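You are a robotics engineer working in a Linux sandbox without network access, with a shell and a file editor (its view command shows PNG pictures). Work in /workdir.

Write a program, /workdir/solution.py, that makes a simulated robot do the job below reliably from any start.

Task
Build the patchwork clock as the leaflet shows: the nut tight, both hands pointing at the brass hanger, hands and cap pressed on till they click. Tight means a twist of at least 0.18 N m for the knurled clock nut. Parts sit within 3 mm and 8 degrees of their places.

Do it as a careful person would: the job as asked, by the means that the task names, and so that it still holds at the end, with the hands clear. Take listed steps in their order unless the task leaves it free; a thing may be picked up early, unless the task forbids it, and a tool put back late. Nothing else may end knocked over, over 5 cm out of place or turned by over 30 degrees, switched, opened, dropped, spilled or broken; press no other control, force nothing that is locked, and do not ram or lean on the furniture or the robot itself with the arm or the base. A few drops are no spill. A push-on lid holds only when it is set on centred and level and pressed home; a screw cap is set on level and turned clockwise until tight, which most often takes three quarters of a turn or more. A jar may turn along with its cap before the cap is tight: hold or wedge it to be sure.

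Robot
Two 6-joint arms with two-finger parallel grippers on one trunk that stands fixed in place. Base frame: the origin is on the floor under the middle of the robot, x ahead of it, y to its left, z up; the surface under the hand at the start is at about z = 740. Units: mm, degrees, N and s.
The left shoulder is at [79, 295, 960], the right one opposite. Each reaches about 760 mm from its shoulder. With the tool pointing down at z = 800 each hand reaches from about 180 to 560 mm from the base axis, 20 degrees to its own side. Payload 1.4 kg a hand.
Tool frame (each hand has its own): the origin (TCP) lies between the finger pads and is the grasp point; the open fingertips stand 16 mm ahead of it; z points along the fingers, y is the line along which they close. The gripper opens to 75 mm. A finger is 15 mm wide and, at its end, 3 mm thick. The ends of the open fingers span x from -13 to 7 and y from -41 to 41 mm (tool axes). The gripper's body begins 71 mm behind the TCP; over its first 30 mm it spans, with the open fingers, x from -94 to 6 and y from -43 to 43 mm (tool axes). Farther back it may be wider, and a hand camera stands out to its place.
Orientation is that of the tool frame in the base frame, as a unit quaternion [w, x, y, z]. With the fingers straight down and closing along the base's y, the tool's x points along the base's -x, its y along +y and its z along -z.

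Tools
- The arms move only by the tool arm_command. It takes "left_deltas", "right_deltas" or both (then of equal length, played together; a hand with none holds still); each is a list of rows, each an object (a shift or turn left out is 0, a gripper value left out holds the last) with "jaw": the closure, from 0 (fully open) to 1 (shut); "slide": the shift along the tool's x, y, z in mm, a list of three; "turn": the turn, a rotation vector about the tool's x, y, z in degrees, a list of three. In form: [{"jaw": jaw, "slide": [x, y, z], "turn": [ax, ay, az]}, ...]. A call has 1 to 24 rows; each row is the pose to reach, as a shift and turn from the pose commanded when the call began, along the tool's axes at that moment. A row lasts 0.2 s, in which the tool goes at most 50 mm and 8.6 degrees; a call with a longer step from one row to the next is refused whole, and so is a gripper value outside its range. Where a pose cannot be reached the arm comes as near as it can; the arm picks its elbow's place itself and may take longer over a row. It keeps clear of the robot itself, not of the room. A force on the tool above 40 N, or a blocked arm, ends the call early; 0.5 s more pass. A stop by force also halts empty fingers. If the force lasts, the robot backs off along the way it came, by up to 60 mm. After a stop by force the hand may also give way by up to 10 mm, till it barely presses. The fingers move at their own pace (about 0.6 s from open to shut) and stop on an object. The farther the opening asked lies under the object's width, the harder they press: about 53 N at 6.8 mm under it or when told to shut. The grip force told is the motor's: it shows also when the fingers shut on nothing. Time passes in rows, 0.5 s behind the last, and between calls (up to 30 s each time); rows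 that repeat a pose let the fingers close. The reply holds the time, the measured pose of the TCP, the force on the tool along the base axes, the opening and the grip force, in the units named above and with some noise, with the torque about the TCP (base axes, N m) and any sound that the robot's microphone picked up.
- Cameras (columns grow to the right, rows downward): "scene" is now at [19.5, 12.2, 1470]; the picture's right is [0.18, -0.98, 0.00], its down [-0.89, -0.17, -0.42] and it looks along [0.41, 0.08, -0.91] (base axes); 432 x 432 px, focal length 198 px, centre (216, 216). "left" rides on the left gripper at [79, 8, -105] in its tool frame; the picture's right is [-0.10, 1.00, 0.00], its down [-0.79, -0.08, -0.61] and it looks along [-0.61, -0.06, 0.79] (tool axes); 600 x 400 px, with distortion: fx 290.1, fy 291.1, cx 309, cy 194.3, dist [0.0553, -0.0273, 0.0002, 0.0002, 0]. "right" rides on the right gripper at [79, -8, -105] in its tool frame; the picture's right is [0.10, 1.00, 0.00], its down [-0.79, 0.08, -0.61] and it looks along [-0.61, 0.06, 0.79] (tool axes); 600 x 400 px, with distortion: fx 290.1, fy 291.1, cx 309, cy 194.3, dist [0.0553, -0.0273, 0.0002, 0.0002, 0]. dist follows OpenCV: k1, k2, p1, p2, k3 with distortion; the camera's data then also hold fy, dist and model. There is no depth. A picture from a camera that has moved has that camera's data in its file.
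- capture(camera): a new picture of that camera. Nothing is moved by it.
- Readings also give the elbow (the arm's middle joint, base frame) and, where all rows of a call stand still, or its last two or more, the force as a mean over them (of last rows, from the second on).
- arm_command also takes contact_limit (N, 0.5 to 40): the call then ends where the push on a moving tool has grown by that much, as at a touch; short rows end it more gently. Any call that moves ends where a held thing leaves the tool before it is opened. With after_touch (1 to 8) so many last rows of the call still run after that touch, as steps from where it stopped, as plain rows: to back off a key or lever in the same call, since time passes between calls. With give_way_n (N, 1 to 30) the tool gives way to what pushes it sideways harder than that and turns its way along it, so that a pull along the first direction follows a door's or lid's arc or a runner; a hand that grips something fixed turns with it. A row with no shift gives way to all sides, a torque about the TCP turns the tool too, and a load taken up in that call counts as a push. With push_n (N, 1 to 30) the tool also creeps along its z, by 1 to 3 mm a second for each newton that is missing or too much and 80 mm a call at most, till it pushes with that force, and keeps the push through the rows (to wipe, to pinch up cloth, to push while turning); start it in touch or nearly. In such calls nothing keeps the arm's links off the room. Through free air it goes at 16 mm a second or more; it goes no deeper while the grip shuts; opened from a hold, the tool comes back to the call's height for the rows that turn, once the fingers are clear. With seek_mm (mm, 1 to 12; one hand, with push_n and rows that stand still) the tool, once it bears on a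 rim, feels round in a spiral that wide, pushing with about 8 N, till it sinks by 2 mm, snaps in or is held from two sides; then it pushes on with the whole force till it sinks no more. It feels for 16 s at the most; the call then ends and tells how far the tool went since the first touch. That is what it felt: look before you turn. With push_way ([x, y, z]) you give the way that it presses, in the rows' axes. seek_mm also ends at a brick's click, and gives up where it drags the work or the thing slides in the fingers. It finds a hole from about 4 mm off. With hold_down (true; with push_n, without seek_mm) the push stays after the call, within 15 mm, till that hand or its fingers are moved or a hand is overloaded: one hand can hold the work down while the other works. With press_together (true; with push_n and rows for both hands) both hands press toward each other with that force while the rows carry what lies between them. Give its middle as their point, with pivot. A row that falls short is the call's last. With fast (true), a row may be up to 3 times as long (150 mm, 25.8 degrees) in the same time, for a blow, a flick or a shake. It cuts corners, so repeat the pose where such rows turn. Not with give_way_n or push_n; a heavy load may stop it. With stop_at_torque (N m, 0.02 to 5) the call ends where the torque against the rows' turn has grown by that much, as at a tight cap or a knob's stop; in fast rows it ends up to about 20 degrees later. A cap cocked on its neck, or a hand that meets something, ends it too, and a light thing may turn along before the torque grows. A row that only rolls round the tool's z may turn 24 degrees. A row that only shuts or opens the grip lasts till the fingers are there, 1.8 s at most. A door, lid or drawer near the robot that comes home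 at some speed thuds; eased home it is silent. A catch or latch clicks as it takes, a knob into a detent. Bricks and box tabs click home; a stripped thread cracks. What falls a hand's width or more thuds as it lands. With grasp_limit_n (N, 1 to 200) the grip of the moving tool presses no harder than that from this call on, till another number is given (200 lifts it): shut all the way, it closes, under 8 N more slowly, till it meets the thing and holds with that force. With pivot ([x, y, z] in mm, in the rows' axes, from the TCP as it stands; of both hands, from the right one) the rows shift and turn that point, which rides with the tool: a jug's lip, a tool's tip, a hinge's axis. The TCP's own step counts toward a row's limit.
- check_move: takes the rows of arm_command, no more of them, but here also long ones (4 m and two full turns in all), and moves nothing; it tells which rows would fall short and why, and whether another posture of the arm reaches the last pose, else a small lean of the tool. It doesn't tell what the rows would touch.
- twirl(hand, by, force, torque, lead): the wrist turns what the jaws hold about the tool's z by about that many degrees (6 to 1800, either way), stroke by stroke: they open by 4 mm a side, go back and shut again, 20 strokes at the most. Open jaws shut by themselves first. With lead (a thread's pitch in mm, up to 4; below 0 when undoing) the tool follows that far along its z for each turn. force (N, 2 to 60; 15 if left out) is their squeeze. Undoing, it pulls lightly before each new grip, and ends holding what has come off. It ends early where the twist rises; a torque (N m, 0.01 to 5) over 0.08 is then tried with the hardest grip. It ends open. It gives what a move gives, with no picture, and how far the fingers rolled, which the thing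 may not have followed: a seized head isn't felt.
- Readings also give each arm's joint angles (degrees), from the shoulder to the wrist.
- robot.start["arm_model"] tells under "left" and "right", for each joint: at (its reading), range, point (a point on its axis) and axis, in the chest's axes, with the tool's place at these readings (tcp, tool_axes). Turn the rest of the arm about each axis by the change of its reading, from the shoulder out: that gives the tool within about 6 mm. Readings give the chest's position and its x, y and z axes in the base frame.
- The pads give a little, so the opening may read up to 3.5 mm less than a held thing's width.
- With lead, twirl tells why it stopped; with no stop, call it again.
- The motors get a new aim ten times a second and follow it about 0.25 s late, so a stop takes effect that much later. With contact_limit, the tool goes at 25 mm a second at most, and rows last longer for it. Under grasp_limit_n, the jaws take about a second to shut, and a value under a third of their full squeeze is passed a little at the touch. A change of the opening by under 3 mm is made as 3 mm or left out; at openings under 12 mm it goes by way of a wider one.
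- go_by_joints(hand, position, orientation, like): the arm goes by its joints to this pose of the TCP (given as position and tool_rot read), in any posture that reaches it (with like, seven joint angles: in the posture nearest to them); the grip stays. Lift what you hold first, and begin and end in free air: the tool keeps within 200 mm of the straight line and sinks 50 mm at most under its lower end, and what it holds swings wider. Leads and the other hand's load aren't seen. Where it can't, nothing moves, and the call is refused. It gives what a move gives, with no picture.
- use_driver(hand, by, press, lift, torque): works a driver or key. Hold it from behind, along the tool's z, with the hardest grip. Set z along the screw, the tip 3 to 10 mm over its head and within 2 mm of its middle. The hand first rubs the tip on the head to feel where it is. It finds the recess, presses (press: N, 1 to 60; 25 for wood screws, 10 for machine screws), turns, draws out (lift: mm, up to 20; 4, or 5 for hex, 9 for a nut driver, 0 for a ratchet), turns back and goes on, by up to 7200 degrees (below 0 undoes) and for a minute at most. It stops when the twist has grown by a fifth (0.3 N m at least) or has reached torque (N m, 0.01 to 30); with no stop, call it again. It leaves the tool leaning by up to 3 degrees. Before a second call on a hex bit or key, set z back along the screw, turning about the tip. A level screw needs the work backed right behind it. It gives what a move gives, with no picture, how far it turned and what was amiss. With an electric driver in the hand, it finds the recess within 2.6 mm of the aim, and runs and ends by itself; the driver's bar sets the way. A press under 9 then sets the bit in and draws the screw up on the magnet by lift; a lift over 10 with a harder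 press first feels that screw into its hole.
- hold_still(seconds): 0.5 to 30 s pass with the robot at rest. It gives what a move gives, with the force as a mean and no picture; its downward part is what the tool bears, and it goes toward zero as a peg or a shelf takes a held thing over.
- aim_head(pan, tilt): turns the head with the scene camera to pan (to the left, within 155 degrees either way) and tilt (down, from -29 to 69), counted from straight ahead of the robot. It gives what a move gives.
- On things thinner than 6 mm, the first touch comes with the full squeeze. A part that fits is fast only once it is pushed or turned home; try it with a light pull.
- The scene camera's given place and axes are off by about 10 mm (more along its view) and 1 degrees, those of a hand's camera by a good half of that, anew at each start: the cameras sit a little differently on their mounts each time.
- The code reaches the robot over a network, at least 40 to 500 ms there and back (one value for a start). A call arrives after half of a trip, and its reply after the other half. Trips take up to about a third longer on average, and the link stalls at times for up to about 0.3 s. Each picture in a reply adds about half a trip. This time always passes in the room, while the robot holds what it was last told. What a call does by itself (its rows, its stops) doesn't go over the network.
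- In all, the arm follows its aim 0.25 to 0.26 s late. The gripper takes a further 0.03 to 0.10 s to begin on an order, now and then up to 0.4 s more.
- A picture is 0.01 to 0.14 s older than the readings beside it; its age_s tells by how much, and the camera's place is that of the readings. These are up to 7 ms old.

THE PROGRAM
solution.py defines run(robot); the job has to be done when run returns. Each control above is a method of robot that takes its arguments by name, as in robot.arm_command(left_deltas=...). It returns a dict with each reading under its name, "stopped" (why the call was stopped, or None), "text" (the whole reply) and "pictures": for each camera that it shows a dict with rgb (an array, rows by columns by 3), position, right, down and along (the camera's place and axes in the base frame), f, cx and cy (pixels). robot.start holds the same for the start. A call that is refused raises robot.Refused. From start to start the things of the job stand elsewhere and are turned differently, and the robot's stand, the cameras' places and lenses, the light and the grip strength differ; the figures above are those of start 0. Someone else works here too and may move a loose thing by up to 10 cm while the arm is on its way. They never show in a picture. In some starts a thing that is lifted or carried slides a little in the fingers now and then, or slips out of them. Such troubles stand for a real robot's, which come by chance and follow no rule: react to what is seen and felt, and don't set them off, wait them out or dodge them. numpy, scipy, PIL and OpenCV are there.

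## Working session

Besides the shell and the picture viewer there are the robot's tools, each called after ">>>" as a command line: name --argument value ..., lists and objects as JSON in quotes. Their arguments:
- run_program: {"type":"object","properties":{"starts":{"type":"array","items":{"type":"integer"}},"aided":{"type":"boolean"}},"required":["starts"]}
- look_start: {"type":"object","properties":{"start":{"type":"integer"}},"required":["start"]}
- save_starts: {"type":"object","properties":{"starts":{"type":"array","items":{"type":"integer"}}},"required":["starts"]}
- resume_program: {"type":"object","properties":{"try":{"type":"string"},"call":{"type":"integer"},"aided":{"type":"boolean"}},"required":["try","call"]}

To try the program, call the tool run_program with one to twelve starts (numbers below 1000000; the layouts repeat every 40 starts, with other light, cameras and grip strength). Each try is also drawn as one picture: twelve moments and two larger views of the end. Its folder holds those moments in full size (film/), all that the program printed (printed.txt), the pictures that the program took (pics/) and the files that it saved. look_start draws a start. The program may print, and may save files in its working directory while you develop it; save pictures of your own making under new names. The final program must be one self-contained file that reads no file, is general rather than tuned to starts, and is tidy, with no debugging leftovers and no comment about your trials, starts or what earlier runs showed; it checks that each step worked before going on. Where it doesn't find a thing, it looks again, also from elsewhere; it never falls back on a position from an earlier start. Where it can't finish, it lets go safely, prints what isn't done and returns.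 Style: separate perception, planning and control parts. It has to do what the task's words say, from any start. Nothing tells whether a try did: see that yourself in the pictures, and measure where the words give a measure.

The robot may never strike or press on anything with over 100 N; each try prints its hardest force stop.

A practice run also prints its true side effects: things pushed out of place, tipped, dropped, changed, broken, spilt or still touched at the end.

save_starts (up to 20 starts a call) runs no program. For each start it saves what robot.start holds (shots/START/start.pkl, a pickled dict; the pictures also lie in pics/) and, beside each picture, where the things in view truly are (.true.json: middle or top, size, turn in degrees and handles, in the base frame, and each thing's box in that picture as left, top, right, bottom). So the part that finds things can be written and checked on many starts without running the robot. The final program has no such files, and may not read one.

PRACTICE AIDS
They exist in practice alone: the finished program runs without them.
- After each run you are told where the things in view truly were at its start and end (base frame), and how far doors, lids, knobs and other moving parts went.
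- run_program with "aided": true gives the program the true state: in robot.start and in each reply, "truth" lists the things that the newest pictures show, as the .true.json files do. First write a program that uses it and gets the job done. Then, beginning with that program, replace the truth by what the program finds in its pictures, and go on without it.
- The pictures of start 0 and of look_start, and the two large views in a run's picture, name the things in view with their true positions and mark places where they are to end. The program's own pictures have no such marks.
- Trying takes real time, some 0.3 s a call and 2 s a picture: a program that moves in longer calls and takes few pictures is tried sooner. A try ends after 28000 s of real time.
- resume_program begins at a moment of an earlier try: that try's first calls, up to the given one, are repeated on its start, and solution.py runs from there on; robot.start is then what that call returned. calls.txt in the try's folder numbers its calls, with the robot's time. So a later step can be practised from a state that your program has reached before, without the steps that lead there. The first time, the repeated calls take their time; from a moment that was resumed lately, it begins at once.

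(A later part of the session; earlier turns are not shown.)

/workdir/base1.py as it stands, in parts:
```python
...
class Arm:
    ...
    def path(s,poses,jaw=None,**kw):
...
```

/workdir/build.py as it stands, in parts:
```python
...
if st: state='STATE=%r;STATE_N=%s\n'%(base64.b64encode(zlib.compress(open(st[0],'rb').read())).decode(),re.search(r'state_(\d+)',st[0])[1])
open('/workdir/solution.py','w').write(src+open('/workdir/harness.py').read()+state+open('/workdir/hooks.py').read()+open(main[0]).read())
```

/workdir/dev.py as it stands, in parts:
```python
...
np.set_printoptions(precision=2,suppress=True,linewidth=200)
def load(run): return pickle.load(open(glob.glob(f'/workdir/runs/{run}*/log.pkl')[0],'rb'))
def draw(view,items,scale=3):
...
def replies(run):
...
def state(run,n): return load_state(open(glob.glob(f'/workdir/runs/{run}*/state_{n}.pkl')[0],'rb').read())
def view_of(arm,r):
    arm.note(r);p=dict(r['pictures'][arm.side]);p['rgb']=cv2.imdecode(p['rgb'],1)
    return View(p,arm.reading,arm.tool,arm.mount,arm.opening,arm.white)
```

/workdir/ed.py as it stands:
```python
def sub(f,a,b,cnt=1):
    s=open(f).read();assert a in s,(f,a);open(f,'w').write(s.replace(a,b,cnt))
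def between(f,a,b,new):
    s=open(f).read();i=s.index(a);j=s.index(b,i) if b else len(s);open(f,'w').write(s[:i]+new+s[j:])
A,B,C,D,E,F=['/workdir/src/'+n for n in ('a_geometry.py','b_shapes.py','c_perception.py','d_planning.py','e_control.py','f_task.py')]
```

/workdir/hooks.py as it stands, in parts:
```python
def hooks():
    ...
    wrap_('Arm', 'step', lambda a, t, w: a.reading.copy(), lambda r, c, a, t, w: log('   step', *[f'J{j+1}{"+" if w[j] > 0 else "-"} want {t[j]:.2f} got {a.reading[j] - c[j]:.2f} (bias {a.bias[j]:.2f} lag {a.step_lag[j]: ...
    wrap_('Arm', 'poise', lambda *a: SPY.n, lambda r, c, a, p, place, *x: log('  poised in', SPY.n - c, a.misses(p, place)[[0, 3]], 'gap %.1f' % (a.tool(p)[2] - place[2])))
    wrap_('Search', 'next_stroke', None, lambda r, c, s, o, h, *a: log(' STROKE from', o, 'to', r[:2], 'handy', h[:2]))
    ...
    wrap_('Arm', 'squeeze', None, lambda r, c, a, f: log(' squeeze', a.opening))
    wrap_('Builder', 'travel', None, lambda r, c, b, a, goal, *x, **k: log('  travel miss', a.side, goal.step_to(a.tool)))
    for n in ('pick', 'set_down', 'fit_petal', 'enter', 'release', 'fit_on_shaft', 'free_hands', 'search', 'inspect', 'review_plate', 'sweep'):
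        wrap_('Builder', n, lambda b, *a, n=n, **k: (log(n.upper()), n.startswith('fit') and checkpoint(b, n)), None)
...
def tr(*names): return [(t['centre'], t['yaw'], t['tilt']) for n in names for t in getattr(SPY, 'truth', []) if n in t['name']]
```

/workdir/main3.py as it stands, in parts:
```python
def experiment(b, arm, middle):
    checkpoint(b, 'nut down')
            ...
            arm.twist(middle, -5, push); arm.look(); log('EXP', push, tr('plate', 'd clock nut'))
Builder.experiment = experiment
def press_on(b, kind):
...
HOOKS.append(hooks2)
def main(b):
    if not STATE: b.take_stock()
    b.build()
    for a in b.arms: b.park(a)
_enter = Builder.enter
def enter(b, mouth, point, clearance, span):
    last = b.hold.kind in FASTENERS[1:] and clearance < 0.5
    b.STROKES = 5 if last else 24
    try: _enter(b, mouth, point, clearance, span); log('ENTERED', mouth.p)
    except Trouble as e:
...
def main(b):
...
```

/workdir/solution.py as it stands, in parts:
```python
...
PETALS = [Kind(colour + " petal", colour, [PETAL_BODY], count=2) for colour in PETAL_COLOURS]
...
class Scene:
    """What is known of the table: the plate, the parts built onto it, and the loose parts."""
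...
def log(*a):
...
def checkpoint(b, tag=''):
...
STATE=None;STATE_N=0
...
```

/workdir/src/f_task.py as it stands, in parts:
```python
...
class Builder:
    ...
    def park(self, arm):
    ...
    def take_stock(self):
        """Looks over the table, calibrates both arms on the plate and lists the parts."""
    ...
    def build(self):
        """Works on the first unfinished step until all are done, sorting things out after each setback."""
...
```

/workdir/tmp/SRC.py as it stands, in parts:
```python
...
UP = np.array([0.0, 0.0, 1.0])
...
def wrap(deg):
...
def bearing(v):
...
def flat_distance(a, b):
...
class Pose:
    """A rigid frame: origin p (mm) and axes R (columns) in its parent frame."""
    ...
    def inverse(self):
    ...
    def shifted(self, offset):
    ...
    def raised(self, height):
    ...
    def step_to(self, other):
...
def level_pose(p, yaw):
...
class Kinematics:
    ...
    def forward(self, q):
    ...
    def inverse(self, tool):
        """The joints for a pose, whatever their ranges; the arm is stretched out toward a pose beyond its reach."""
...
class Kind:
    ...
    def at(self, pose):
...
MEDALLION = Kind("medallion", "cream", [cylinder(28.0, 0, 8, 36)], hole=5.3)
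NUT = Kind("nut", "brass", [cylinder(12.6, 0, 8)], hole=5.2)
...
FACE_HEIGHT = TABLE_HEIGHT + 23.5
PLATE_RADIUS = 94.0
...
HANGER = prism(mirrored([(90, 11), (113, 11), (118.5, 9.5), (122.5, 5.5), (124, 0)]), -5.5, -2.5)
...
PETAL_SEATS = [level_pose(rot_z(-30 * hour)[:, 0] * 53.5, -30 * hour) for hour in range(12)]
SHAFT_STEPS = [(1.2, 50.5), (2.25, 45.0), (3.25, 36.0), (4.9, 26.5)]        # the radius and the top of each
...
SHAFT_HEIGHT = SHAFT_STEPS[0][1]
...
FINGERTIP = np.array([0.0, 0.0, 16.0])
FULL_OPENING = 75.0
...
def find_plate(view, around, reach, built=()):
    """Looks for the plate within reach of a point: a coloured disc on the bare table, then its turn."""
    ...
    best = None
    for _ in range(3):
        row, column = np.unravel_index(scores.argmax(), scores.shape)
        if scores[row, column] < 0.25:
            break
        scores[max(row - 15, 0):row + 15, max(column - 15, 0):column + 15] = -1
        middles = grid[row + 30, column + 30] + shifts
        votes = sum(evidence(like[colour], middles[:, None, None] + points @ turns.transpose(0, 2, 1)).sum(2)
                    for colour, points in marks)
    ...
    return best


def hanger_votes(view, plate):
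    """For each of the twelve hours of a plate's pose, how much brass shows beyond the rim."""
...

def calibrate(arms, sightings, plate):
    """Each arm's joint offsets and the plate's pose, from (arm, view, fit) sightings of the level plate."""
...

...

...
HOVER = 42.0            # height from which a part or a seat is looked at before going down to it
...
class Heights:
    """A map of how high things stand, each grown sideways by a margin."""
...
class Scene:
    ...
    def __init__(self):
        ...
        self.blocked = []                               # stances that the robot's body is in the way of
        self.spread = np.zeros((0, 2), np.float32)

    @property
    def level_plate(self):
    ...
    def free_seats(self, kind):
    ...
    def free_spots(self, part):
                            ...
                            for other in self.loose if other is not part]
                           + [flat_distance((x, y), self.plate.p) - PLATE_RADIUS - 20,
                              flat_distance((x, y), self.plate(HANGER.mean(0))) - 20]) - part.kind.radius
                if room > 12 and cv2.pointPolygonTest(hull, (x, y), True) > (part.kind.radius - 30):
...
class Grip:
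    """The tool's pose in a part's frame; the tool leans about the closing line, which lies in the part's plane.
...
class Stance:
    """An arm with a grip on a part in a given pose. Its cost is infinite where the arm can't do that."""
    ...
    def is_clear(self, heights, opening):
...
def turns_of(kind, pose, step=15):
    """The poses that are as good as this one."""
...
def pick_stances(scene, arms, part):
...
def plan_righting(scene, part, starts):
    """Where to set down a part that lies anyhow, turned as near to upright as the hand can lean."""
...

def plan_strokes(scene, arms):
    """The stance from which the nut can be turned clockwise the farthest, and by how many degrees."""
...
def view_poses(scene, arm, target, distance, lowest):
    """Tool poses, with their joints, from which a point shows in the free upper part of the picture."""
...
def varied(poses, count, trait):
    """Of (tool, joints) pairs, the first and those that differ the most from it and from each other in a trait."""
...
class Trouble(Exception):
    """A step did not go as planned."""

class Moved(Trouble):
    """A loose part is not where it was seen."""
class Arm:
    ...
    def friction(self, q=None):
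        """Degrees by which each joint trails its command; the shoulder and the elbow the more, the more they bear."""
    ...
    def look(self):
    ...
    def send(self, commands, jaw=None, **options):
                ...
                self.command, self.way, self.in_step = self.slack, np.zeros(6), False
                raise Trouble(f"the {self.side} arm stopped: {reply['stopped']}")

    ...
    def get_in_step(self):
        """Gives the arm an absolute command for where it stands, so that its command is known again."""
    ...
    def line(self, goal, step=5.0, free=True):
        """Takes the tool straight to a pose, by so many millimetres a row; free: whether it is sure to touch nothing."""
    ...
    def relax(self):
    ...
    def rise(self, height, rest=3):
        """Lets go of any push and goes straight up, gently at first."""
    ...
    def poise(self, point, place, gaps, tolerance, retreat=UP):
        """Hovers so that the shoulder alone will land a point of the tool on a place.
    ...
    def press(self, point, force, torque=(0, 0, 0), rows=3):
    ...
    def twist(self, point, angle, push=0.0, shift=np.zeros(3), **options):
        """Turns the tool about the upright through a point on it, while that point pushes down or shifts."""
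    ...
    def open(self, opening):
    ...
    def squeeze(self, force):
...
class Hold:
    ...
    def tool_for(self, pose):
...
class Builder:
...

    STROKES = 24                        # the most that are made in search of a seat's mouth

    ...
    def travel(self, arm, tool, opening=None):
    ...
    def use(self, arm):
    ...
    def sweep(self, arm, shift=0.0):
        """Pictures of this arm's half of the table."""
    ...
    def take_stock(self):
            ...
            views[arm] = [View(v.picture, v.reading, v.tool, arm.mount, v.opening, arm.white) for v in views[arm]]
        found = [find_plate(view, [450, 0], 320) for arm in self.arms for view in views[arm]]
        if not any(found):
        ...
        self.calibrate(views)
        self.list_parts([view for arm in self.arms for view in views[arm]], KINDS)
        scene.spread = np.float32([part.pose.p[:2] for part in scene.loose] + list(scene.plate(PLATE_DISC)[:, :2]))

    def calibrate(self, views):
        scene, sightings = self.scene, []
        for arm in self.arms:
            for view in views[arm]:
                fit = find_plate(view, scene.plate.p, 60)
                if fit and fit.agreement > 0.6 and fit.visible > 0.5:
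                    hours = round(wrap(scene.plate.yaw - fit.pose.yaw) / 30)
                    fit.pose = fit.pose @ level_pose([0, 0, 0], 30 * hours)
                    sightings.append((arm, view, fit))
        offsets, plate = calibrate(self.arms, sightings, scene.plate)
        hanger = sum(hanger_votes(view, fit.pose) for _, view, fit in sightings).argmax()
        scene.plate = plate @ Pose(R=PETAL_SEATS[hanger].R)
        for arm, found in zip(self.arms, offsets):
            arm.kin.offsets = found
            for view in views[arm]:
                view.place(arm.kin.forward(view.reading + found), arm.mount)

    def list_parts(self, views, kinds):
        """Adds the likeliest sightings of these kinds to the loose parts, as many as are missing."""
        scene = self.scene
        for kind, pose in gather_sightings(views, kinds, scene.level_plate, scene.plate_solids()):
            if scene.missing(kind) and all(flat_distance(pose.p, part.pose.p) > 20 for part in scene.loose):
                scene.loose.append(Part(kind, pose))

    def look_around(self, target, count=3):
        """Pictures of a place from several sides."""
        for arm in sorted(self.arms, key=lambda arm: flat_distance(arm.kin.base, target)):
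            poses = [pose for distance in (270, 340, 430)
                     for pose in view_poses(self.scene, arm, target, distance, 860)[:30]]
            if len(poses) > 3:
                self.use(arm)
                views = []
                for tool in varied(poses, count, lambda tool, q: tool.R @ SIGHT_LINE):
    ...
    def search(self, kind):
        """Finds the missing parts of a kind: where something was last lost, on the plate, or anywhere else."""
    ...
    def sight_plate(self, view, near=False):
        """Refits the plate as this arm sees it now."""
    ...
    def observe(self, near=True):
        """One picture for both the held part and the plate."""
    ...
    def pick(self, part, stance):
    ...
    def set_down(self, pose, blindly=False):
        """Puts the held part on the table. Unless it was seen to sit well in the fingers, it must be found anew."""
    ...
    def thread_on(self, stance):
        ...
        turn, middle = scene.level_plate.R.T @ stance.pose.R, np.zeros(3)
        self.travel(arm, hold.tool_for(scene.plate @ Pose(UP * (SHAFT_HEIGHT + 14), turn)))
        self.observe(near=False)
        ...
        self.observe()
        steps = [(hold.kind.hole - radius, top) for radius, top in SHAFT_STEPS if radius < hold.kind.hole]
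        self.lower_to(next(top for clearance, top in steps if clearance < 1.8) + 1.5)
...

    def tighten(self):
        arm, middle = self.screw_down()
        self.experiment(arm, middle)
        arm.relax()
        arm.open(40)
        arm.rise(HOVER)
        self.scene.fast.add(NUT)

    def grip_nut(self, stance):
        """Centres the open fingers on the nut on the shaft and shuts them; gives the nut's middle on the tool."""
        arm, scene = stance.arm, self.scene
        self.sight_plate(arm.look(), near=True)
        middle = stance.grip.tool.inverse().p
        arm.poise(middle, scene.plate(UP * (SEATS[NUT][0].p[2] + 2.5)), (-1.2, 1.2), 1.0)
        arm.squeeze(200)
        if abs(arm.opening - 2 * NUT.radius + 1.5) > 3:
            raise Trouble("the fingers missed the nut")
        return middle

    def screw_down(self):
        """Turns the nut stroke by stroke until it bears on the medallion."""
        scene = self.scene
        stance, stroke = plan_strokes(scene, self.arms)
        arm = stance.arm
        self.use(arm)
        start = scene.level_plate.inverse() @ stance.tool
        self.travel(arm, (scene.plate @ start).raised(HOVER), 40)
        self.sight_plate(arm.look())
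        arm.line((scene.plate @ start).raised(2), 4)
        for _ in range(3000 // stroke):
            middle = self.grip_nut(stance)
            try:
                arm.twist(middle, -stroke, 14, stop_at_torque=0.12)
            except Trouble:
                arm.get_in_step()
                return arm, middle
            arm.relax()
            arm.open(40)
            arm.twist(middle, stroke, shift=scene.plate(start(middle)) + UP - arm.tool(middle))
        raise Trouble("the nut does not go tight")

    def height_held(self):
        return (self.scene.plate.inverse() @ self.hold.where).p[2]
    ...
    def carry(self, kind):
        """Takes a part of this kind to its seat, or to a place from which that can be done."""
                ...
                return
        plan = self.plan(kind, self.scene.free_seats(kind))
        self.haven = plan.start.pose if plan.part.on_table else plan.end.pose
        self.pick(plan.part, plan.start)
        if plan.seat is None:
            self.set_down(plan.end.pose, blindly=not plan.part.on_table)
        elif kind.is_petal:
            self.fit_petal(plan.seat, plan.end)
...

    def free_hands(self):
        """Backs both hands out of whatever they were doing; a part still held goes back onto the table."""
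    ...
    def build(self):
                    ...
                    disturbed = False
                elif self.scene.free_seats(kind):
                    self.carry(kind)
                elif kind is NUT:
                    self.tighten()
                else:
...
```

View /workdir/tmp/a.png

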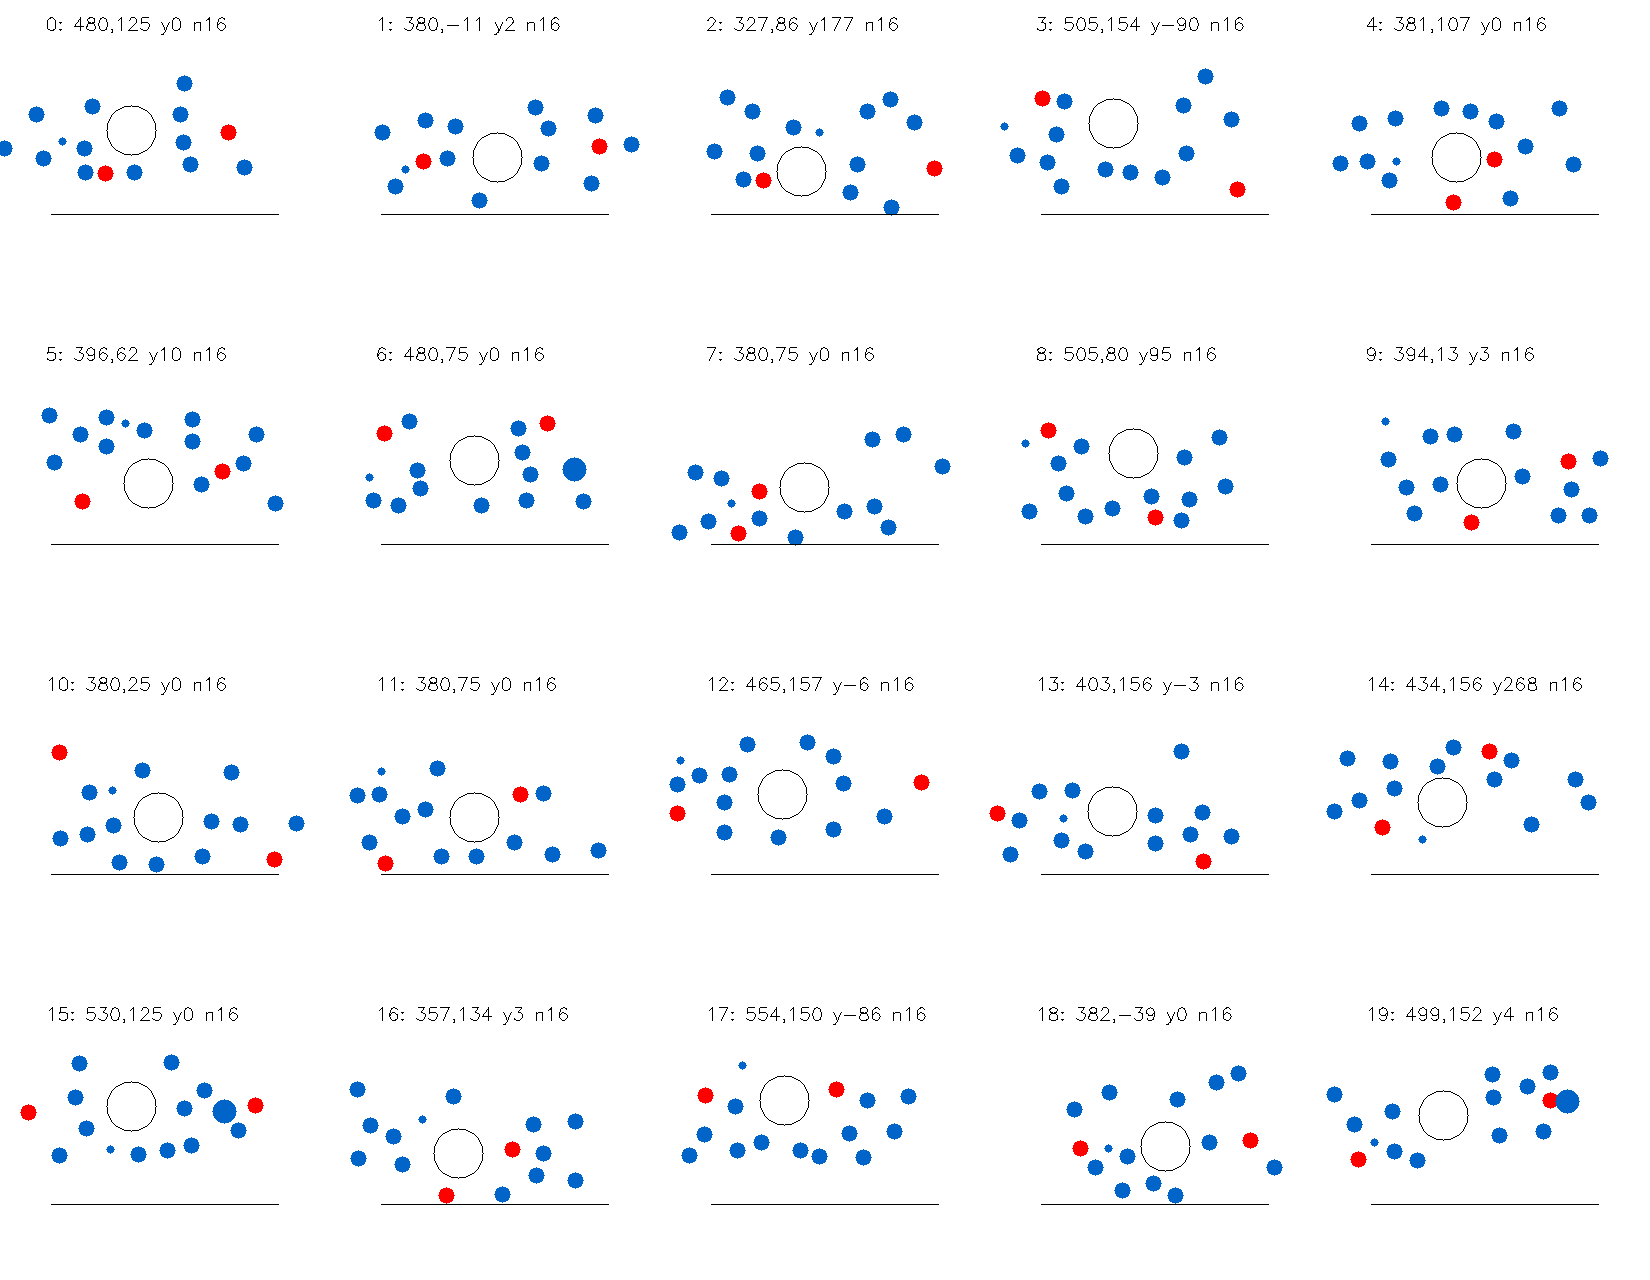

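```bash
cd /workdir; cat > tmp/e42.py <<'EOF'
import sys; sys.path.insert(0,'/workdir')
from ed import *
sub(E,'''class Moved(Trouble):''','''class Stopped(Trouble):
    """The robot ended a move early."""


class Moved(Trouble):''')
sub(E,'raise Trouble(f"the {self.side} arm stopped','raise Stopped(f"the {self.side} arm stopped')
sub(D,'''        self.spread = np.zeros((0, 2), np.float32)
''','''        self.spread = np.zeros((0, 2), np.float32)     # points on the table, around which it is known to go on
        self.reserved = []                              # places that the plate is to be slid to
''')
sub(D,'''                           + [flat_distance((x, y), self.plate.p) - PLATE_RADIUS - 20,
                              flat_distance((x, y), self.plate(HANGER.mean(0))) - 20]) - part.kind.radius''',
'''                           + [flat_distance((x, y), place) - PLATE_RADIUS - 20 for place in (self.plate.p, *self.reserved)]
                           + [flat_distance((x, y), self.plate(HANGER.mean(0))) - 20]) - part.kind.radius''')
sub(D,'''def plan_strokes(scene, arms):''','''def plan_shift(scene):
    """A better place for a plate that is hard to reach or crowds a part, and the parts to clear away first."""
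    now = scene.level_plate
    parts = [(part, np.vstack(part.kind.at(part.pose))[:, :2]) for part in scene.loose if part.on_table]
    hanger = now.R[:2, 0] * 108

    def crowded(place):
        return [part for part, points in parts
                if np.linalg.norm(points - place, axis=1).min() < PLATE_RADIUS + 10
                or np.linalg.norm(points - place - hanger, axis=1).min() < 20]

    stuck = crowded(now.p[:2])

    def cost(place):
        return (max(place[0] - 470, 320 - place[0], abs(place[1]) - 250, 0) + 0.15 * flat_distance(place, now.p)
                + sum(60 if part in stuck else 25 for part in crowded(place)))

    if cost(now.p[:2]) < 22:
        return None, []
    best = min((now.p[:2] + [x, y] for x in range(-120, 81, 5) for y in range(-80, 81, 10)), key=cost)
    if cost(best) > cost(now.p[:2]) - 15:
        return None, []
    return np.r_[best, FACE_HEIGHT], [part for part in crowded(best) if part not in stuck]


def plan_slide(scene, arms, place):
    """The stances between which the plate can be slid to a place, held by its shaft or by the medallion on it."""
    span, tips = (2 * SHAFT_STEPS[-1][0], 14.0) if scene.free_seats(MEDALLION) else (2 * MEDALLION.radius, 13.0)
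    heights, options = Heights([solid for kind, seat in scene.built if kind.is_hand
                                for solid in kind.at(scene.level_plate @ seat)], 2), []
    for arm, lean, pose in itertools.product(arms, range(-20, 41, 10), turns_of(NUT, scene.level_plate, 30)):
        grip = Grip(((0, 0), 90, span), lean, tips)
        pair = [Stance(scene, arm, NUT, at, grip) for at in (pose, Pose(place, pose.R))]
        if pair[0].is_clear(heights, grip.opening):
            options.append((pair[0].cost + pair[1].cost, *pair))
    cost, start, end = min(options, key=lambda option: option[0])
    return (start, end) if cost < np.inf else None


def plan_strokes(scene, arms):''')
between(F,'        self.travel(arm, hold.tool_for(scene.plate @ Pose(UP * (SHAFT_HEIGHT + 14), turn)))','        steps = [(hold.kind.hole','''        self.travel(arm, hold.tool_for(scene.plate @ Pose(UP * (SHAFT_HEIGHT + 17), turn)))
        self.observe(near=False)
        for height in (9, 3):
            arm.line(hold.tool_for(scene.plate @ Pose(UP * (SHAFT_HEIGHT + height), turn)), 3, free=height > 5)
            self.observe()
''')
between(F,'    def tighten(self):','    def grip_nut(','')
between(F,'    def screw_down(self):','    def height_held(','''    def tighten(self):
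        """Turns the nut stroke by stroke, pressing the plate onto the table, until it takes the plate along."""
        scene = self.scene
        stance, stroke = plan_strokes(scene, self.arms)
        arm, start = stance.arm, scene.level_plate.inverse() @ stance.tool
        self.use(arm)
        self.travel(arm, (scene.plate @ start).raised(HOVER), 40)
        self.sight_plate(arm.look())
        arm.line((scene.plate @ start).raised(2), 4)
        for _ in range(3000 // stroke):
            middle, first = self.grip_nut(stance), arm.tool
            arm.press(middle, -self.NUT_PRESS * UP)
            try:
                arm.twist(middle, -stroke, self.NUT_PRESS, stop_at_torque=0.2)
            except Stopped:
                arm.get_in_step()
                if self.experiment(arm, middle):
                    break
            arm.relax()
            arm.open(40)
            back = (bearing(first.R[:, 1]) - bearing(arm.tool.R[:, 1]) + 60) % 360 - 60
            arm.twist(middle, back, shift=scene.plate(start(middle)) + UP - arm.tool(middle))
        else:
            raise Trouble("the nut does not go tight")
        arm.relax()
        arm.open(40)
        arm.rise(HOVER)
        scene.fast.add(NUT)

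    def slide_plate(self, place):
        """Takes the plate by its middle and slides it over the table."""
        scene = self.scene
        stances = plan_slide(scene, self.arms, place)
        if stances is None:
            raise Trouble("the plate is out of reach")
        arm, grip = stances[0].arm, stances[0].grip
        on_plate = scene.level_plate.inverse() @ stances[0].tool
        self.use(arm)
        self.travel(arm, stances[0].tool.raised(HOVER + 8), min(grip.span + 26, FULL_OPENING))
        self.sight_plate(arm.look())
        arm.line((scene.plate @ on_plate).raised(3), 4)
        self.sight_plate(arm.look(), near=True)
        arm.poise(FINGERTIP, (scene.plate @ on_plate)(FINGERTIP), (0.0, 3.5), 1.2)
        arm.squeeze(30)
        if abs(arm.opening - grip.span + 1) > 3:
            raise Trouble("the fingers missed the middle of the plate")
        held, shift = arm.tool.inverse() @ scene.plate, (place - scene.plate.p) * [1, 1, 0]
        arm.line(arm.tool.shifted(shift), 4, free=False)
        scene.plate, scene.reserved = arm.tool @ held, []
        arm.relax()
        arm.open(grip.span + 18)
        arm.rise(HOVER + 8)
        self.sight_plate(arm.look())

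''')
sub(F,'''    STROKES = 24 ''','''    NUT_PRESS = 14.0                    # N; pressed down so hard, the plate stays put until the nut is tight
    STROKES = 24 ''')
sub(F,'''                elif self.scene.free_seats(kind):
                    self.carry(kind)
''','''                elif self.scene.free_seats(kind):
                    if not self.make_room():
                        self.carry(kind)
''')
sub(F,'''    def free_hands(self):''','''    def make_room(self):
        """Does one thing toward a better place for the plate, if it needs one; tells whether it did."""
        scene = self.scene
        place, in_the_way = plan_shift(scene)
        if place is None:
            return False
        scene.reserved = [place]
        for part in in_the_way:
            plan = plan_righting(scene, part, pick_stances(scene, self.arms, part))
            if plan:
                self.carry_out(plan)
                return True
        self.slide_plate(place)
        return True

    def free_hands(self):''')
sub(F,'''        plan = self.plan(kind, self.scene.free_seats(kind))
        self.haven = plan.start.pose if plan.part.on_table else plan.end.pose
        self.pick(plan.part, plan.start)
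        if plan.seat is None:
            self.set_down(plan.end.pose, blindly=not plan.part.on_table)
        elif kind.is_petal:''','''        self.carry_out(self.plan(kind, self.scene.free_seats(kind)))

    def carry_out(self, plan):
        self.haven = plan.start.pose if plan.part.on_table else plan.end.pose
        self.pick(plan.part, plan.start)
        if plan.seat is None:
            self.set_down(plan.end.pose, blindly=not plan.part.on_table or plan.end.pose.tilt > 1)
        elif plan.part.kind.is_petal:''')
# calibration that survives a moved plate
between(F,'        found = [find_plate(view, [450, 0], 320)','        self.list_parts([view for arm','''        for _ in range(3):
            if self.calibrate(views):
                break
            views = {arm: self.sweep(arm, 45) for arm in self.arms}
        else:
            raise Trouble("the plate is nowhere to be seen")
''')
between(F,'    def calibrate(self, views):','    def list_parts(','''    def calibrate(self, views):
        """Finds the plate in each arm's pictures and adds more of it; tells whether these agree on the arms' errors."""
        scene, sightings = self.scene, []
        found = [find_plate(view, [450, 0], 320) for arm in self.arms for view in views[arm]]
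        if not any(found):
            return False
        scene.plate = max(filter(None, found), key=lambda fit: fit.points).pose
        for arm in self.arms[::-1]:
            self.use(arm)
            poses = [pose for distance in (260, 330, 420, 500)
                     for pose in view_poses(scene, arm, scene.level_plate.p, distance, 870)[:25]]
            for tool in varied(poses, 6, lambda tool, q: q * [2, 1, 1, 1, 1.5, 0.5]):
                self.travel(arm, tool)
                views[arm].append(arm.look())
            for view in views[arm]:
                fit = find_plate(view, scene.plate.p, 60)
                if fit and fit.agreement > 0.6 and fit.visible > 0.5:
                    hours = round(wrap(scene.plate.yaw - fit.pose.yaw) / 30)
                    fit.pose = fit.pose @ level_pose([0, 0, 0], 30 * hours)
                    sightings.append((arm, view, fit))
        offsets, plate, sightings = calibrate(self.arms, sightings)
        if any(sum(arm is seen_by for seen_by, _, _ in sightings) < 4 for arm in self.arms):
            return False
        hanger = sum(hanger_votes(view, fit.pose) for _, view, fit in sightings).argmax()
        scene.plate = plate @ Pose(R=PETAL_SEATS[hanger].R)
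        for arm, found in zip(self.arms, offsets):
            arm.kin.offsets = found
            for view in views[arm]:
                view.place(arm.kin.forward(view.reading + found), arm.mount)
        return True

''')
between(C,'def calibrate(arms, sightings, plate):',None,'''def calibrate(arms, sightings):
    """Each arm's joint offsets and the plate's pose, from (arm, view, fit) sightings of the level plate.

    Also gives the sightings that agree with these; the others date from before or after the plate was moved.
    """
    def terms_of(arm, view, fit):
        lever = np.eye(6)
        lever[:3, 3:] = np.radians(np.cross(np.eye(3), fit.pose.p - view.camera.p).T)
        arm_noise = np.diag(np.square([0.6, 0.6, 0.6, 0.12, 0.12, 0.12]))
        noise = np.linalg.inv(fit.information + 1e-3 * np.eye(6)) * 4 + lever @ arm_noise @ lever.T
        return arm, view.reading, view.tool.inverse() @ fit.pose, np.linalg.inv(np.linalg.cholesky(noise))

    def misses(x, terms):
        level, offsets = level_pose([x[0], x[1], FACE_HEIGHT], x[2]), dict(zip(arms, x[3:].reshape(-1, 6)))
        return [level.step_to(arm.kin.forward(reading + offsets[arm]) @ seen) for arm, reading, seen, _ in terms]

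    def misfit(x):
        return np.concatenate([term[3] @ miss for term, miss in zip(terms, misses(x, terms))] + [x[3:] / 2.0])

    x = np.zeros(3 + 6 * len(arms))
    while sightings:
        terms = [terms_of(*sighting) for sighting in sightings]
        x[:3] = np.r_[np.median([fit.pose.p[:2] for _, _, fit in sightings], axis=0), sightings[0][2].pose.yaw]
        x = least_squares(misfit, x, loss="soft_l1", f_scale=2).x
        off = np.linalg.norm(np.array(misses(x, terms))[:, :2], axis=1)
        if off.max() < 7:
            break
        sightings = [sighting for sighting, miss in zip(sightings, off) if miss < max(7, 0.8 * off.max())]
    return x[3:].reshape(-1, 6), level_pose([x[0], x[1], FACE_HEIGHT], x[2]), sightings
''')
EOF
python tmp/e42.py
cat > tcal.py <<'EOF'
from dev import *
import os,re
for run in sys.argv[1:]:
    R=replies(run); d=glob.glob(f'runs/{run}*')[0]
    c=min(int(re.search(r'\d+',f)[0]) for f in os.listdir(d) if f.startswith('state')); b=state(run,c)
    print(run,'was',[a.kin.offsets for a in b.arms],b.scene.plate.p)
    S=[]
    for a in b.arms: a.kin.offsets=np.zeros(6)
    for n in range(1,c+1):
        if R[n]['name']!='capture': continue
        a=[x for x in b.arms if x.side in R[n]['pictures']][0]; v=view_of(a,R[n]); f=find_plate(v,b.scene.plate.p,100)
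        if f and f.agreement>.6 and f.visible>.5:
            f.pose=f.pose@level_pose([0,0,0],30*round(wrap(b.scene.plate.yaw-f.pose.yaw)/30)); S.append((a,v,f)); v.n=n
    o,p,K=calibrate(b.arms,S); print(o,p.p,len(S),len(K),[v.n for _,v,_ in S if not any(v is w for _,w,_ in K)])
    print(' '.join('%s%d:%.1f'%(a.side[0],v.n,flat_distance((a.kin.forward(v.reading+o[b.arms.index(a)])@v.tool.inverse()@f.pose).p,p.p)) for a,v,f in S))
EOF
python tcal.py 032_start0 032_start1
```

```text
032_start0 was [array([-0.61,  0.03, -0.87, -2.23, -0.65, -2.59]), array([-2.11,  0.07,  0.51,  0.71,  1.47,  0.46])] [535.98 170.13 763.5 ]
[[-0.93  0.26 -1.1  -2.5  -0.65 -2.59]
 [-2.57  0.21  0.28  0.9   1.4   0.12]] [540.47 168.07 763.5 ] 17 12 [15, 17, 19, 31, 33]
l15:75.8 l17:78.0 l19:80.3 r31:77.2 r33:77.8 r40:1.5 r42:2.2 r44:2.7 r47:0.8 r49:0.4 r51:2.0 l56:2.4 l58:2.2 l60:1.3 l63:1.2 l66:2.4 l68:1.0
032_start1 was [array([-0.39,  0.18, -0.36, -0.87,  0.18,  1.93]), array([-0.44,  0.33, -0.34,  0.45, -1.4 ,  2.32])] [383.46 -13.65 763.5 ]
[[-0.39  0.18 -0.36 -0.87  0.18  1.93]
 [-0.44  0.32 -0.32  0.44 -1.4   2.32]] [383.46 -13.64 763.5 ] 18 18 []
l15:1.4 l17:1.9 l19:3.3 r33:0.6 r35:2.5 r37:3.3 r39:1.3 r41:0.8 r44:4.0 r47:1.0 r50:2.0 r52:2.0 l57:2.2 l59:1.4 l62:1.3 l65:1.6 l68:3.4 l71:1.1
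```

```bash
cd /workdir; sed -i 's/fit = find_plate(view, scene.plate.p, 60)/fit = find_plate(view, scene.plate.p, 130)/' src/f_task.py; python - <<'EOF'
import sys; sys.path.insert(0,'/workdir')
from ed import *
between('/workdir/main3.py','def experiment','Builder.experiment','''def ZERO(b): return b.arms[0].robot.start['left_position'][0] == 332.3
def experiment(b, arm, middle):
    checkpoint(b, 'nut down')
    y0 = b.scene.plate.yaw
    arm.press(middle, -14 * UP)
    b.sight_plate(arm.look(), near=True); y1 = b.scene.plate.yaw; log('EXP start %.1f' % (y1 - y0), tr('plate', 'd clock nut'))
    arm.twist(middle, -10, 14); b.sight_plate(arm.look(), near=True); y2 = b.scene.plate.yaw; log('EXP %.1f' % (y2 - y1), tr('plate', 'd clock nut'))
    if wrap(y2 - y0) > -3: return False
    if ZERO(b):
        for push in (5, 10, 20, 25):
            try: arm.press(middle, -push * UP); arm.twist(middle, -6, push)
            except Stopped: arm.get_in_step()
            b.sight_plate(arm.look(), near=True); log('EXP', push, '%.1f' % b.scene.plate.yaw, tr('plate', 'd clock nut'))
    return True
''')
between('/workdir/main3.py','def main(b):\n    if not STATE: b.take_stock()\n    if b.arms',None,'''def main(b):
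    if not STATE: b.take_stock()
    if ZERO(b):
        Scene.unfinished = lambda s, f=Scene.unfinished: [k for k in f(s) if k not in PETALS[1:]]
    try: b.build()
    except Trouble as e: print('gave up', e); b.free_hands()
    if ZERO(b): b.slide_plate(b.scene.plate.p + [-30, -60, 0])
    for a in b.arms: b.park(a)
''')
sub('/workdir/hooks.py',"'review_plate', 'sweep')","'review_plate', 'sweep', 'slide_plate')")
EOF
./build.py main3.py; python -c "
import solution"; python - <<'EOF'
import sys; sys.path.insert(0,'/workdir')
from dev import *
import time
b=state('032_start0',68); b.scene.reserved=[]; t=time.time()
for a in b.arms: a.kin.low[2]=-58
p,w=plan_shift(b.scene); print(b.scene.plate.p,p,w,time.time()-t); s=plan_slide(b.scene,b.arms,p); print([(x.arm.side,x.grip.lean,x.cost,x.q) for x in s])
print(b.arms[0].friction())
EOF
```

```text
[535.98 170.13 763.5 ] [465.98 160.13 763.5 ] [] 0.2276155948638916
[('left', 10, np.float64(1.127012643955734), array([-15.56,  59.03, -32.13,  53.35,  -2.22,  12.7 ])), ('left', 10, np.float64(1.0905732391090919), array([-19.25,  43.65,  -3.41,  39.88,  -1.59,   9.06]))]
[0.4  0.65 0.96 0.65 0.7  0.62]
```

>>> run_program --starts '[0,1,2,17]' --aided true

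```text
start 0: the program ran to its end; ended at 2551 s after 1547 calls; force stops 0; side effects: none; picture: runs/033_start0/film.png
truly, at the start (base frame, mm): clock back plate middle [495.0, 125.0, 777.0], turned -90.0 degrees; red fabric petal middle [473.0, -235.0, 746.0], turned 21.0 degrees; yellow fabric petal middle [568.0, 270.0, 746.0], turned -33.0 degrees; green fabric petal middle [341.0, -296.0, 746.0], turned -148.0 degrees; blue fabric petal middle [540.0, 477.0, 746.0], turned -69.0 degrees; purple fabric petal middle [323.0, 296.0, 746.0], turned 106.0 degrees; pink fabric petal middle [436.0, -70.0, 746.0], turned 123.0 degrees; red fabric petal middle [322.0, 221.0, 746.0], turned -127.0 degrees; yellow fabric petal middle [652.0, -73.0, 746.0], turned 39.0 degrees; green fabric petal middle [412.0, 595.0, 746.0], turned -116.0 degrees; blue fabric petal middle [540.0, -56.0, 746.0], turned 114.0 degrees; purple fabric petal middle [323.0, 113.0, 746.0], turned 41.0 degrees; pink fabric petal middle [376.0, 450.0, 746.0], turned 78.0 degrees; centre medallion middle [412.0, 297.0, 744.0], turned 159.0 degrees; knurled clock nut middle [438.0, 379.0, 744.0], turned -96.0 degrees; short hour hand middle [352.0, -95.0, 743.0], turned 95.0 degrees
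truly, at the end (base frame, mm): clock back plate middle [443.0, 76.0, 777.0], turned -67.0 degrees; red fabric petal middle [479.0, 91.0, 770.0], turned -67.0 degrees; yellow fabric petal middle [568.0, 270.0, 746.0], turned -33.0 degrees; green fabric petal middle [341.0, -296.0, 746.0], turned -148.0 degrees; blue fabric petal middle [540.0, 477.0, 746.0], turned -69.0 degrees; purple fabric petal middle [323.0, 296.0, 746.0], turned 106.0 degrees; pink fabric petal middle [436.0, -70.0, 746.0], turned 123.0 degrees; red fabric petal middle [380.0, 49.0, 770.0], turned 113.0 degrees; yellow fabric petal middle [652.0, -73.0, 746.0], turned 39.0 degrees; blue fabric petal middle [540.0, -56.0, 746.0], turned 114.0 degrees; purple fabric petal middle [323.0, 113.0, 746.0], turned 41.0 degrees; pink fabric petal middle [376.0, 450.0, 746.0], turned 78.0 degrees; centre medallion middle [429.0, 70.0, 780.0], turned 175.0 degrees; knurled clock nut middle [429.0, 70.0, 788.0], turned 72.0 degrees; short hour hand middle [352.0, -95.0, 743.0], turned 95.0 degrees; long minute hand middle [443.0, -336.0, 743.0], turned -87.0 degrees
the fingers missed the nut; trying again
the nut does not go tight; trying again
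the nut does not go tight; trying again
the nut does not go tight; trying again
something is in the way of the left hand; trying again
the nut does not go tight; trying again
gave up the nut does not go tight
calls 1547 clock 2550.5 cpu 77

start 1: the program ran to its end; ended at 942 s after 388 calls; force stops 0; side effects: none; picture: runs/033_start1/film.png
truly, at the start (base frame, mm): clock back plate middle [395.0, -10.0, 777.0], turned -88.0 degrees; red fabric petal middle [419.0, -387.0, 746.0], turned -46.0 degrees; yellow fabric petal middle [472.0, 415.0, 746.0], turned 127.0 degrees; green fabric petal middle [359.0, -171.0, 746.0], turned 41.0 degrees; blue fabric petal middle [515.0, 256.0, 746.0], turned 93.0 degrees; purple fabric petal middle [271.0, 368.0, 746.0], turned 167.0 degrees; pink fabric petal middle [429.0, -507.0, 746.0], turned 28.0 degrees; red fabric petal middle [363.0, 263.0, 746.0], turned -18.0 degrees; yellow fabric petal middle [534.0, -374.0, 746.0], turned 90.0 degrees; green fabric petal middle [222.0, 59.0, 746.0], turned -166.0 degrees; blue fabric petal middle [563.0, -151.0, 746.0], turned -88.0 degrees; purple fabric petal middle [487.0, -197.0, 746.0], turned -180.0 degrees; pink fabric petal middle [375.0, 176.0, 746.0], turned -58.0 degrees; centre medallion middle [496.0, 145.0, 744.0], turned 25.0 degrees; knurled clock nut middle [335.0, 333.0, 744.0], turned -125.0 degrees; short hour hand middle [285.0, -357.0, 743.0], turned 128.0 degrees
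truly, at the end (base frame, mm): clock back plate middle [395.0, -10.0, 777.0], turned -87.0 degrees; red fabric petal middle [327.0, -14.0, 770.0], turned 92.0 degrees; yellow fabric petal middle [472.0, 415.0, 746.0], turned 127.0 degrees; green fabric petal middle [359.0, -171.0, 746.0], turned 41.0 degrees; blue fabric petal middle [515.0, 256.0, 746.0], turned 93.0 degrees; purple fabric petal middle [271.0, 368.0, 746.0], turned 167.0 degrees; pink fabric petal middle [429.0, -507.0, 746.0], turned 28.0 degrees; red fabric petal middle [434.0, -9.0, 770.0], turned -87.0 degrees; yellow fabric petal middle [529.0, -396.0, 746.0], turned 88.0 degrees; green fabric petal middle [222.0, 59.0, 746.0], turned -166.0 degrees; blue fabric petal middle [563.0, -151.0, 746.0], turned -88.0 degrees; purple fabric petal middle [487.0, -197.0, 746.0], turned -180.0 degrees; pink fabric petal middle [375.0, 176.0, 746.0], turned -58.0 degrees; centre medallion middle [496.0, 145.0, 744.0], turned 25.0 degrees; short hour hand middle [285.0, -357.0, 743.0], turned 128.0 degrees; long minute hand middle [285.0, -542.0, 743.0], turned 168.0 degrees
the plate is not where it was; trying again
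the plate is not where it was; trying again
the plate is not where it was; trying again
the plate is not where it was; trying again
the plate is not where it was; trying again
the plate is not where it was; trying again
gave up the plate is not where it was
calls 388 clock 942.1 cpu 45

start 2: the program ran to its end; ended at 745 s after 305 calls; force stops 0; side effects: none; picture: runs/033_start2/film.png
truly, at the start (base frame, mm): clock back plate middle [312.0, 87.0, 777.0], turned 87.0 degrees; red fabric petal middle [339.0, -404.0, 746.0], turned -119.0 degrees; yellow fabric petal middle [492.0, 118.0, 746.0], turned -108.0 degrees; green fabric petal middle [250.0, -95.0, 746.0], turned -158.0 degrees; blue fabric petal middle [551.0, 269.0, 746.0], turned 28.0 degrees; purple fabric petal middle [393.0, 250.0, 746.0], turned -106.0 degrees; pink fabric petal middle [551.0, -158.0, 746.0], turned 33.0 degrees; red fabric petal middle [293.0, 226.0, 746.0], turned 88.0 degrees; yellow fabric petal middle [509.0, -332.0, 746.0], turned -61.0 degrees; green fabric petal middle [401.0, 411.0, 746.0], turned -40.0 degrees; blue fabric petal middle [353.0, -122.0, 746.0], turned -100.0 degrees; purple fabric petal middle [596.0, -244.0, 746.0], turned 150.0 degrees; pink fabric petal middle [299.0, 303.0, 746.0], turned -158.0 degrees; centre medallion middle [601.0, 361.0, 744.0], turned -148.0 degrees; knurled clock nut middle [472.0, 22.0, 744.0], turned -178.0 degrees; short hour hand middle [196.0, -247.0, 743.0], turned 2.0 degrees
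truly, at the end (base frame, mm): clock back plate middle [345.0, 68.0, 777.0], turned 81.0 degrees; red fabric petal middle [409.0, -96.0, 746.0], turned -62.0 degrees; yellow fabric petal middle [492.0, 118.0, 746.0], turned -108.0 degrees; green fabric petal middle [250.0, -95.0, 746.0], turned -158.0 degrees; blue fabric petal middle [551.0, 269.0, 746.0], turned 28.0 degrees; purple fabric petal middle [393.0, 250.0, 746.0], turned -106.0 degrees; pink fabric petal middle [551.0, -158.0, 746.0], turned 33.0 degrees; red fabric petal middle [307.0, 74.0, 770.0], turned 80.0 degrees; yellow fabric petal middle [509.0, -332.0, 746.0], turned -61.0 degrees; green fabric petal middle [401.0, 411.0, 746.0], turned -40.0 degrees; blue fabric petal middle [346.0, -125.0, 746.0], turned -101.0 degrees; purple fabric petal middle [596.0, -244.0, 746.0], turned 150.0 degrees; pink fabric petal middle [299.0, 303.0, 746.0], turned -158.0 degrees; centre medallion middle [601.0, 361.0, 744.0], turned -148.0 degrees; knurled clock nut middle [472.0, 22.0, 744.0], turned -178.0 degrees; short hour hand middle [196.0, -247.0, 743.0], turned 2.0 degrees
the red petal is no longer there; trying again
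the red petal is no longer there; trying again
the plate is not where it was; trying again
the plate is not where it was; trying again
the plate is not where it was; trying again
the plate is not where it was; trying again
gave up the plate is not where it was
calls 305 clock 745.1 cpu 48

start 17: the program ran to its end; ended at 12296 s after 7056 calls; force stops 0; side effects: none; picture: runs/033_start17/film.png
truly, at the start (base frame, mm): clock back plate middle [555.0, 135.0, 777.0], turned -176.0 degrees; red fabric petal middle [594.0, -44.0, 746.0], turned 179.0 degrees; yellow fabric petal middle [345.0, 19.0, 746.0], turned -135.0 degrees; green fabric petal middle [432.0, -90.0, 746.0], turned -99.0 degrees; blue fabric petal middle [532.0, 330.0, 746.0], turned 38.0 degrees; purple fabric petal middle [370.0, 324.0, 746.0], turned 70.0 degrees; pink fabric petal middle [370.0, 91.0, 746.0], turned -93.0 degrees; red fabric petal middle [572.0, 443.0, 746.0], turned -13.0 degrees; yellow fabric petal middle [554.0, -159.0, 746.0], turned 86.0 degrees; green fabric petal middle [398.0, 237.0, 746.0], turned -10.0 degrees; blue fabric petal middle [570.0, -310.0, 746.0], turned -84.0 degrees; purple fabric petal middle [439.0, -257.0, 746.0], turned 65.0 degrees; pink fabric petal middle [349.0, 503.0, 746.0], turned 169.0 degrees; centre medallion middle [428.0, 448.0, 744.0], turned -163.0 degrees; knurled clock nut middle [685.0, 306.0, 744.0], turned -154.0 degrees; short hour hand middle [343.0, -143.0, 743.0], turned 10.0 degrees
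truly, at the end (base frame, mm): clock back plate middle [471.0, 166.0, 777.0], turned -172.0 degrees; red fabric petal middle [476.0, 129.0, 770.0], turned -172.0 degrees; yellow fabric petal middle [489.0, 230.0, 770.0], turned -22.0 degrees; green fabric petal middle [427.0, 149.0, 770.0], turned 128.0 degrees; blue fabric petal middle [522.0, 188.0, 770.0], turned -83.0 degrees; purple fabric petal middle [420.0, 201.0, 770.0], turned 66.0 degrees; pink fabric petal middle [370.0, 91.0, 746.0], turned -93.0 degrees; red fabric petal middle [462.0, 234.0, 770.0], turned 8.0 degrees; yellow fabric petal middle [449.0, 132.0, 770.0], turned 158.0 degrees; green fabric petal middle [511.0, 214.0, 770.0], turned -52.0 degrees; blue fabric petal middle [417.0, 174.0, 770.0], turned 97.0 degrees; purple fabric petal middle [519.0, 161.0, 770.0], turned -113.0 degrees; pink fabric petal middle [349.0, 503.0, 746.0], turned 169.0 degrees; centre medallion middle [428.0, 448.0, 744.0], turned -163.0 degrees; short hour hand middle [343.0, -143.0, 743.0], turned 10.0 degrees; long minute hand middle [330.0, -348.0, 743.0], turned 175.0 degrees
the green petal does not seem to sit on its rib; trying again
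the plate is not where it was; trying again
the green petal does not seem to sit on its rib; trying again
the blue petal does not go in; trying again
the blue petal does not go in; trying again
the purple petal does not go in; trying again
the purple petal does not go in; trying again
something is in the way of the left hand; trying again
the purple petal does not seem to sit on its rib; trying again
something is in the way of the left hand; trying again
the purple petal does not seem to sit on its rib; trying again
gave up the purple petal does not seem to sit on its rib
calls 7056 clock 12296.0 cpu 482
```

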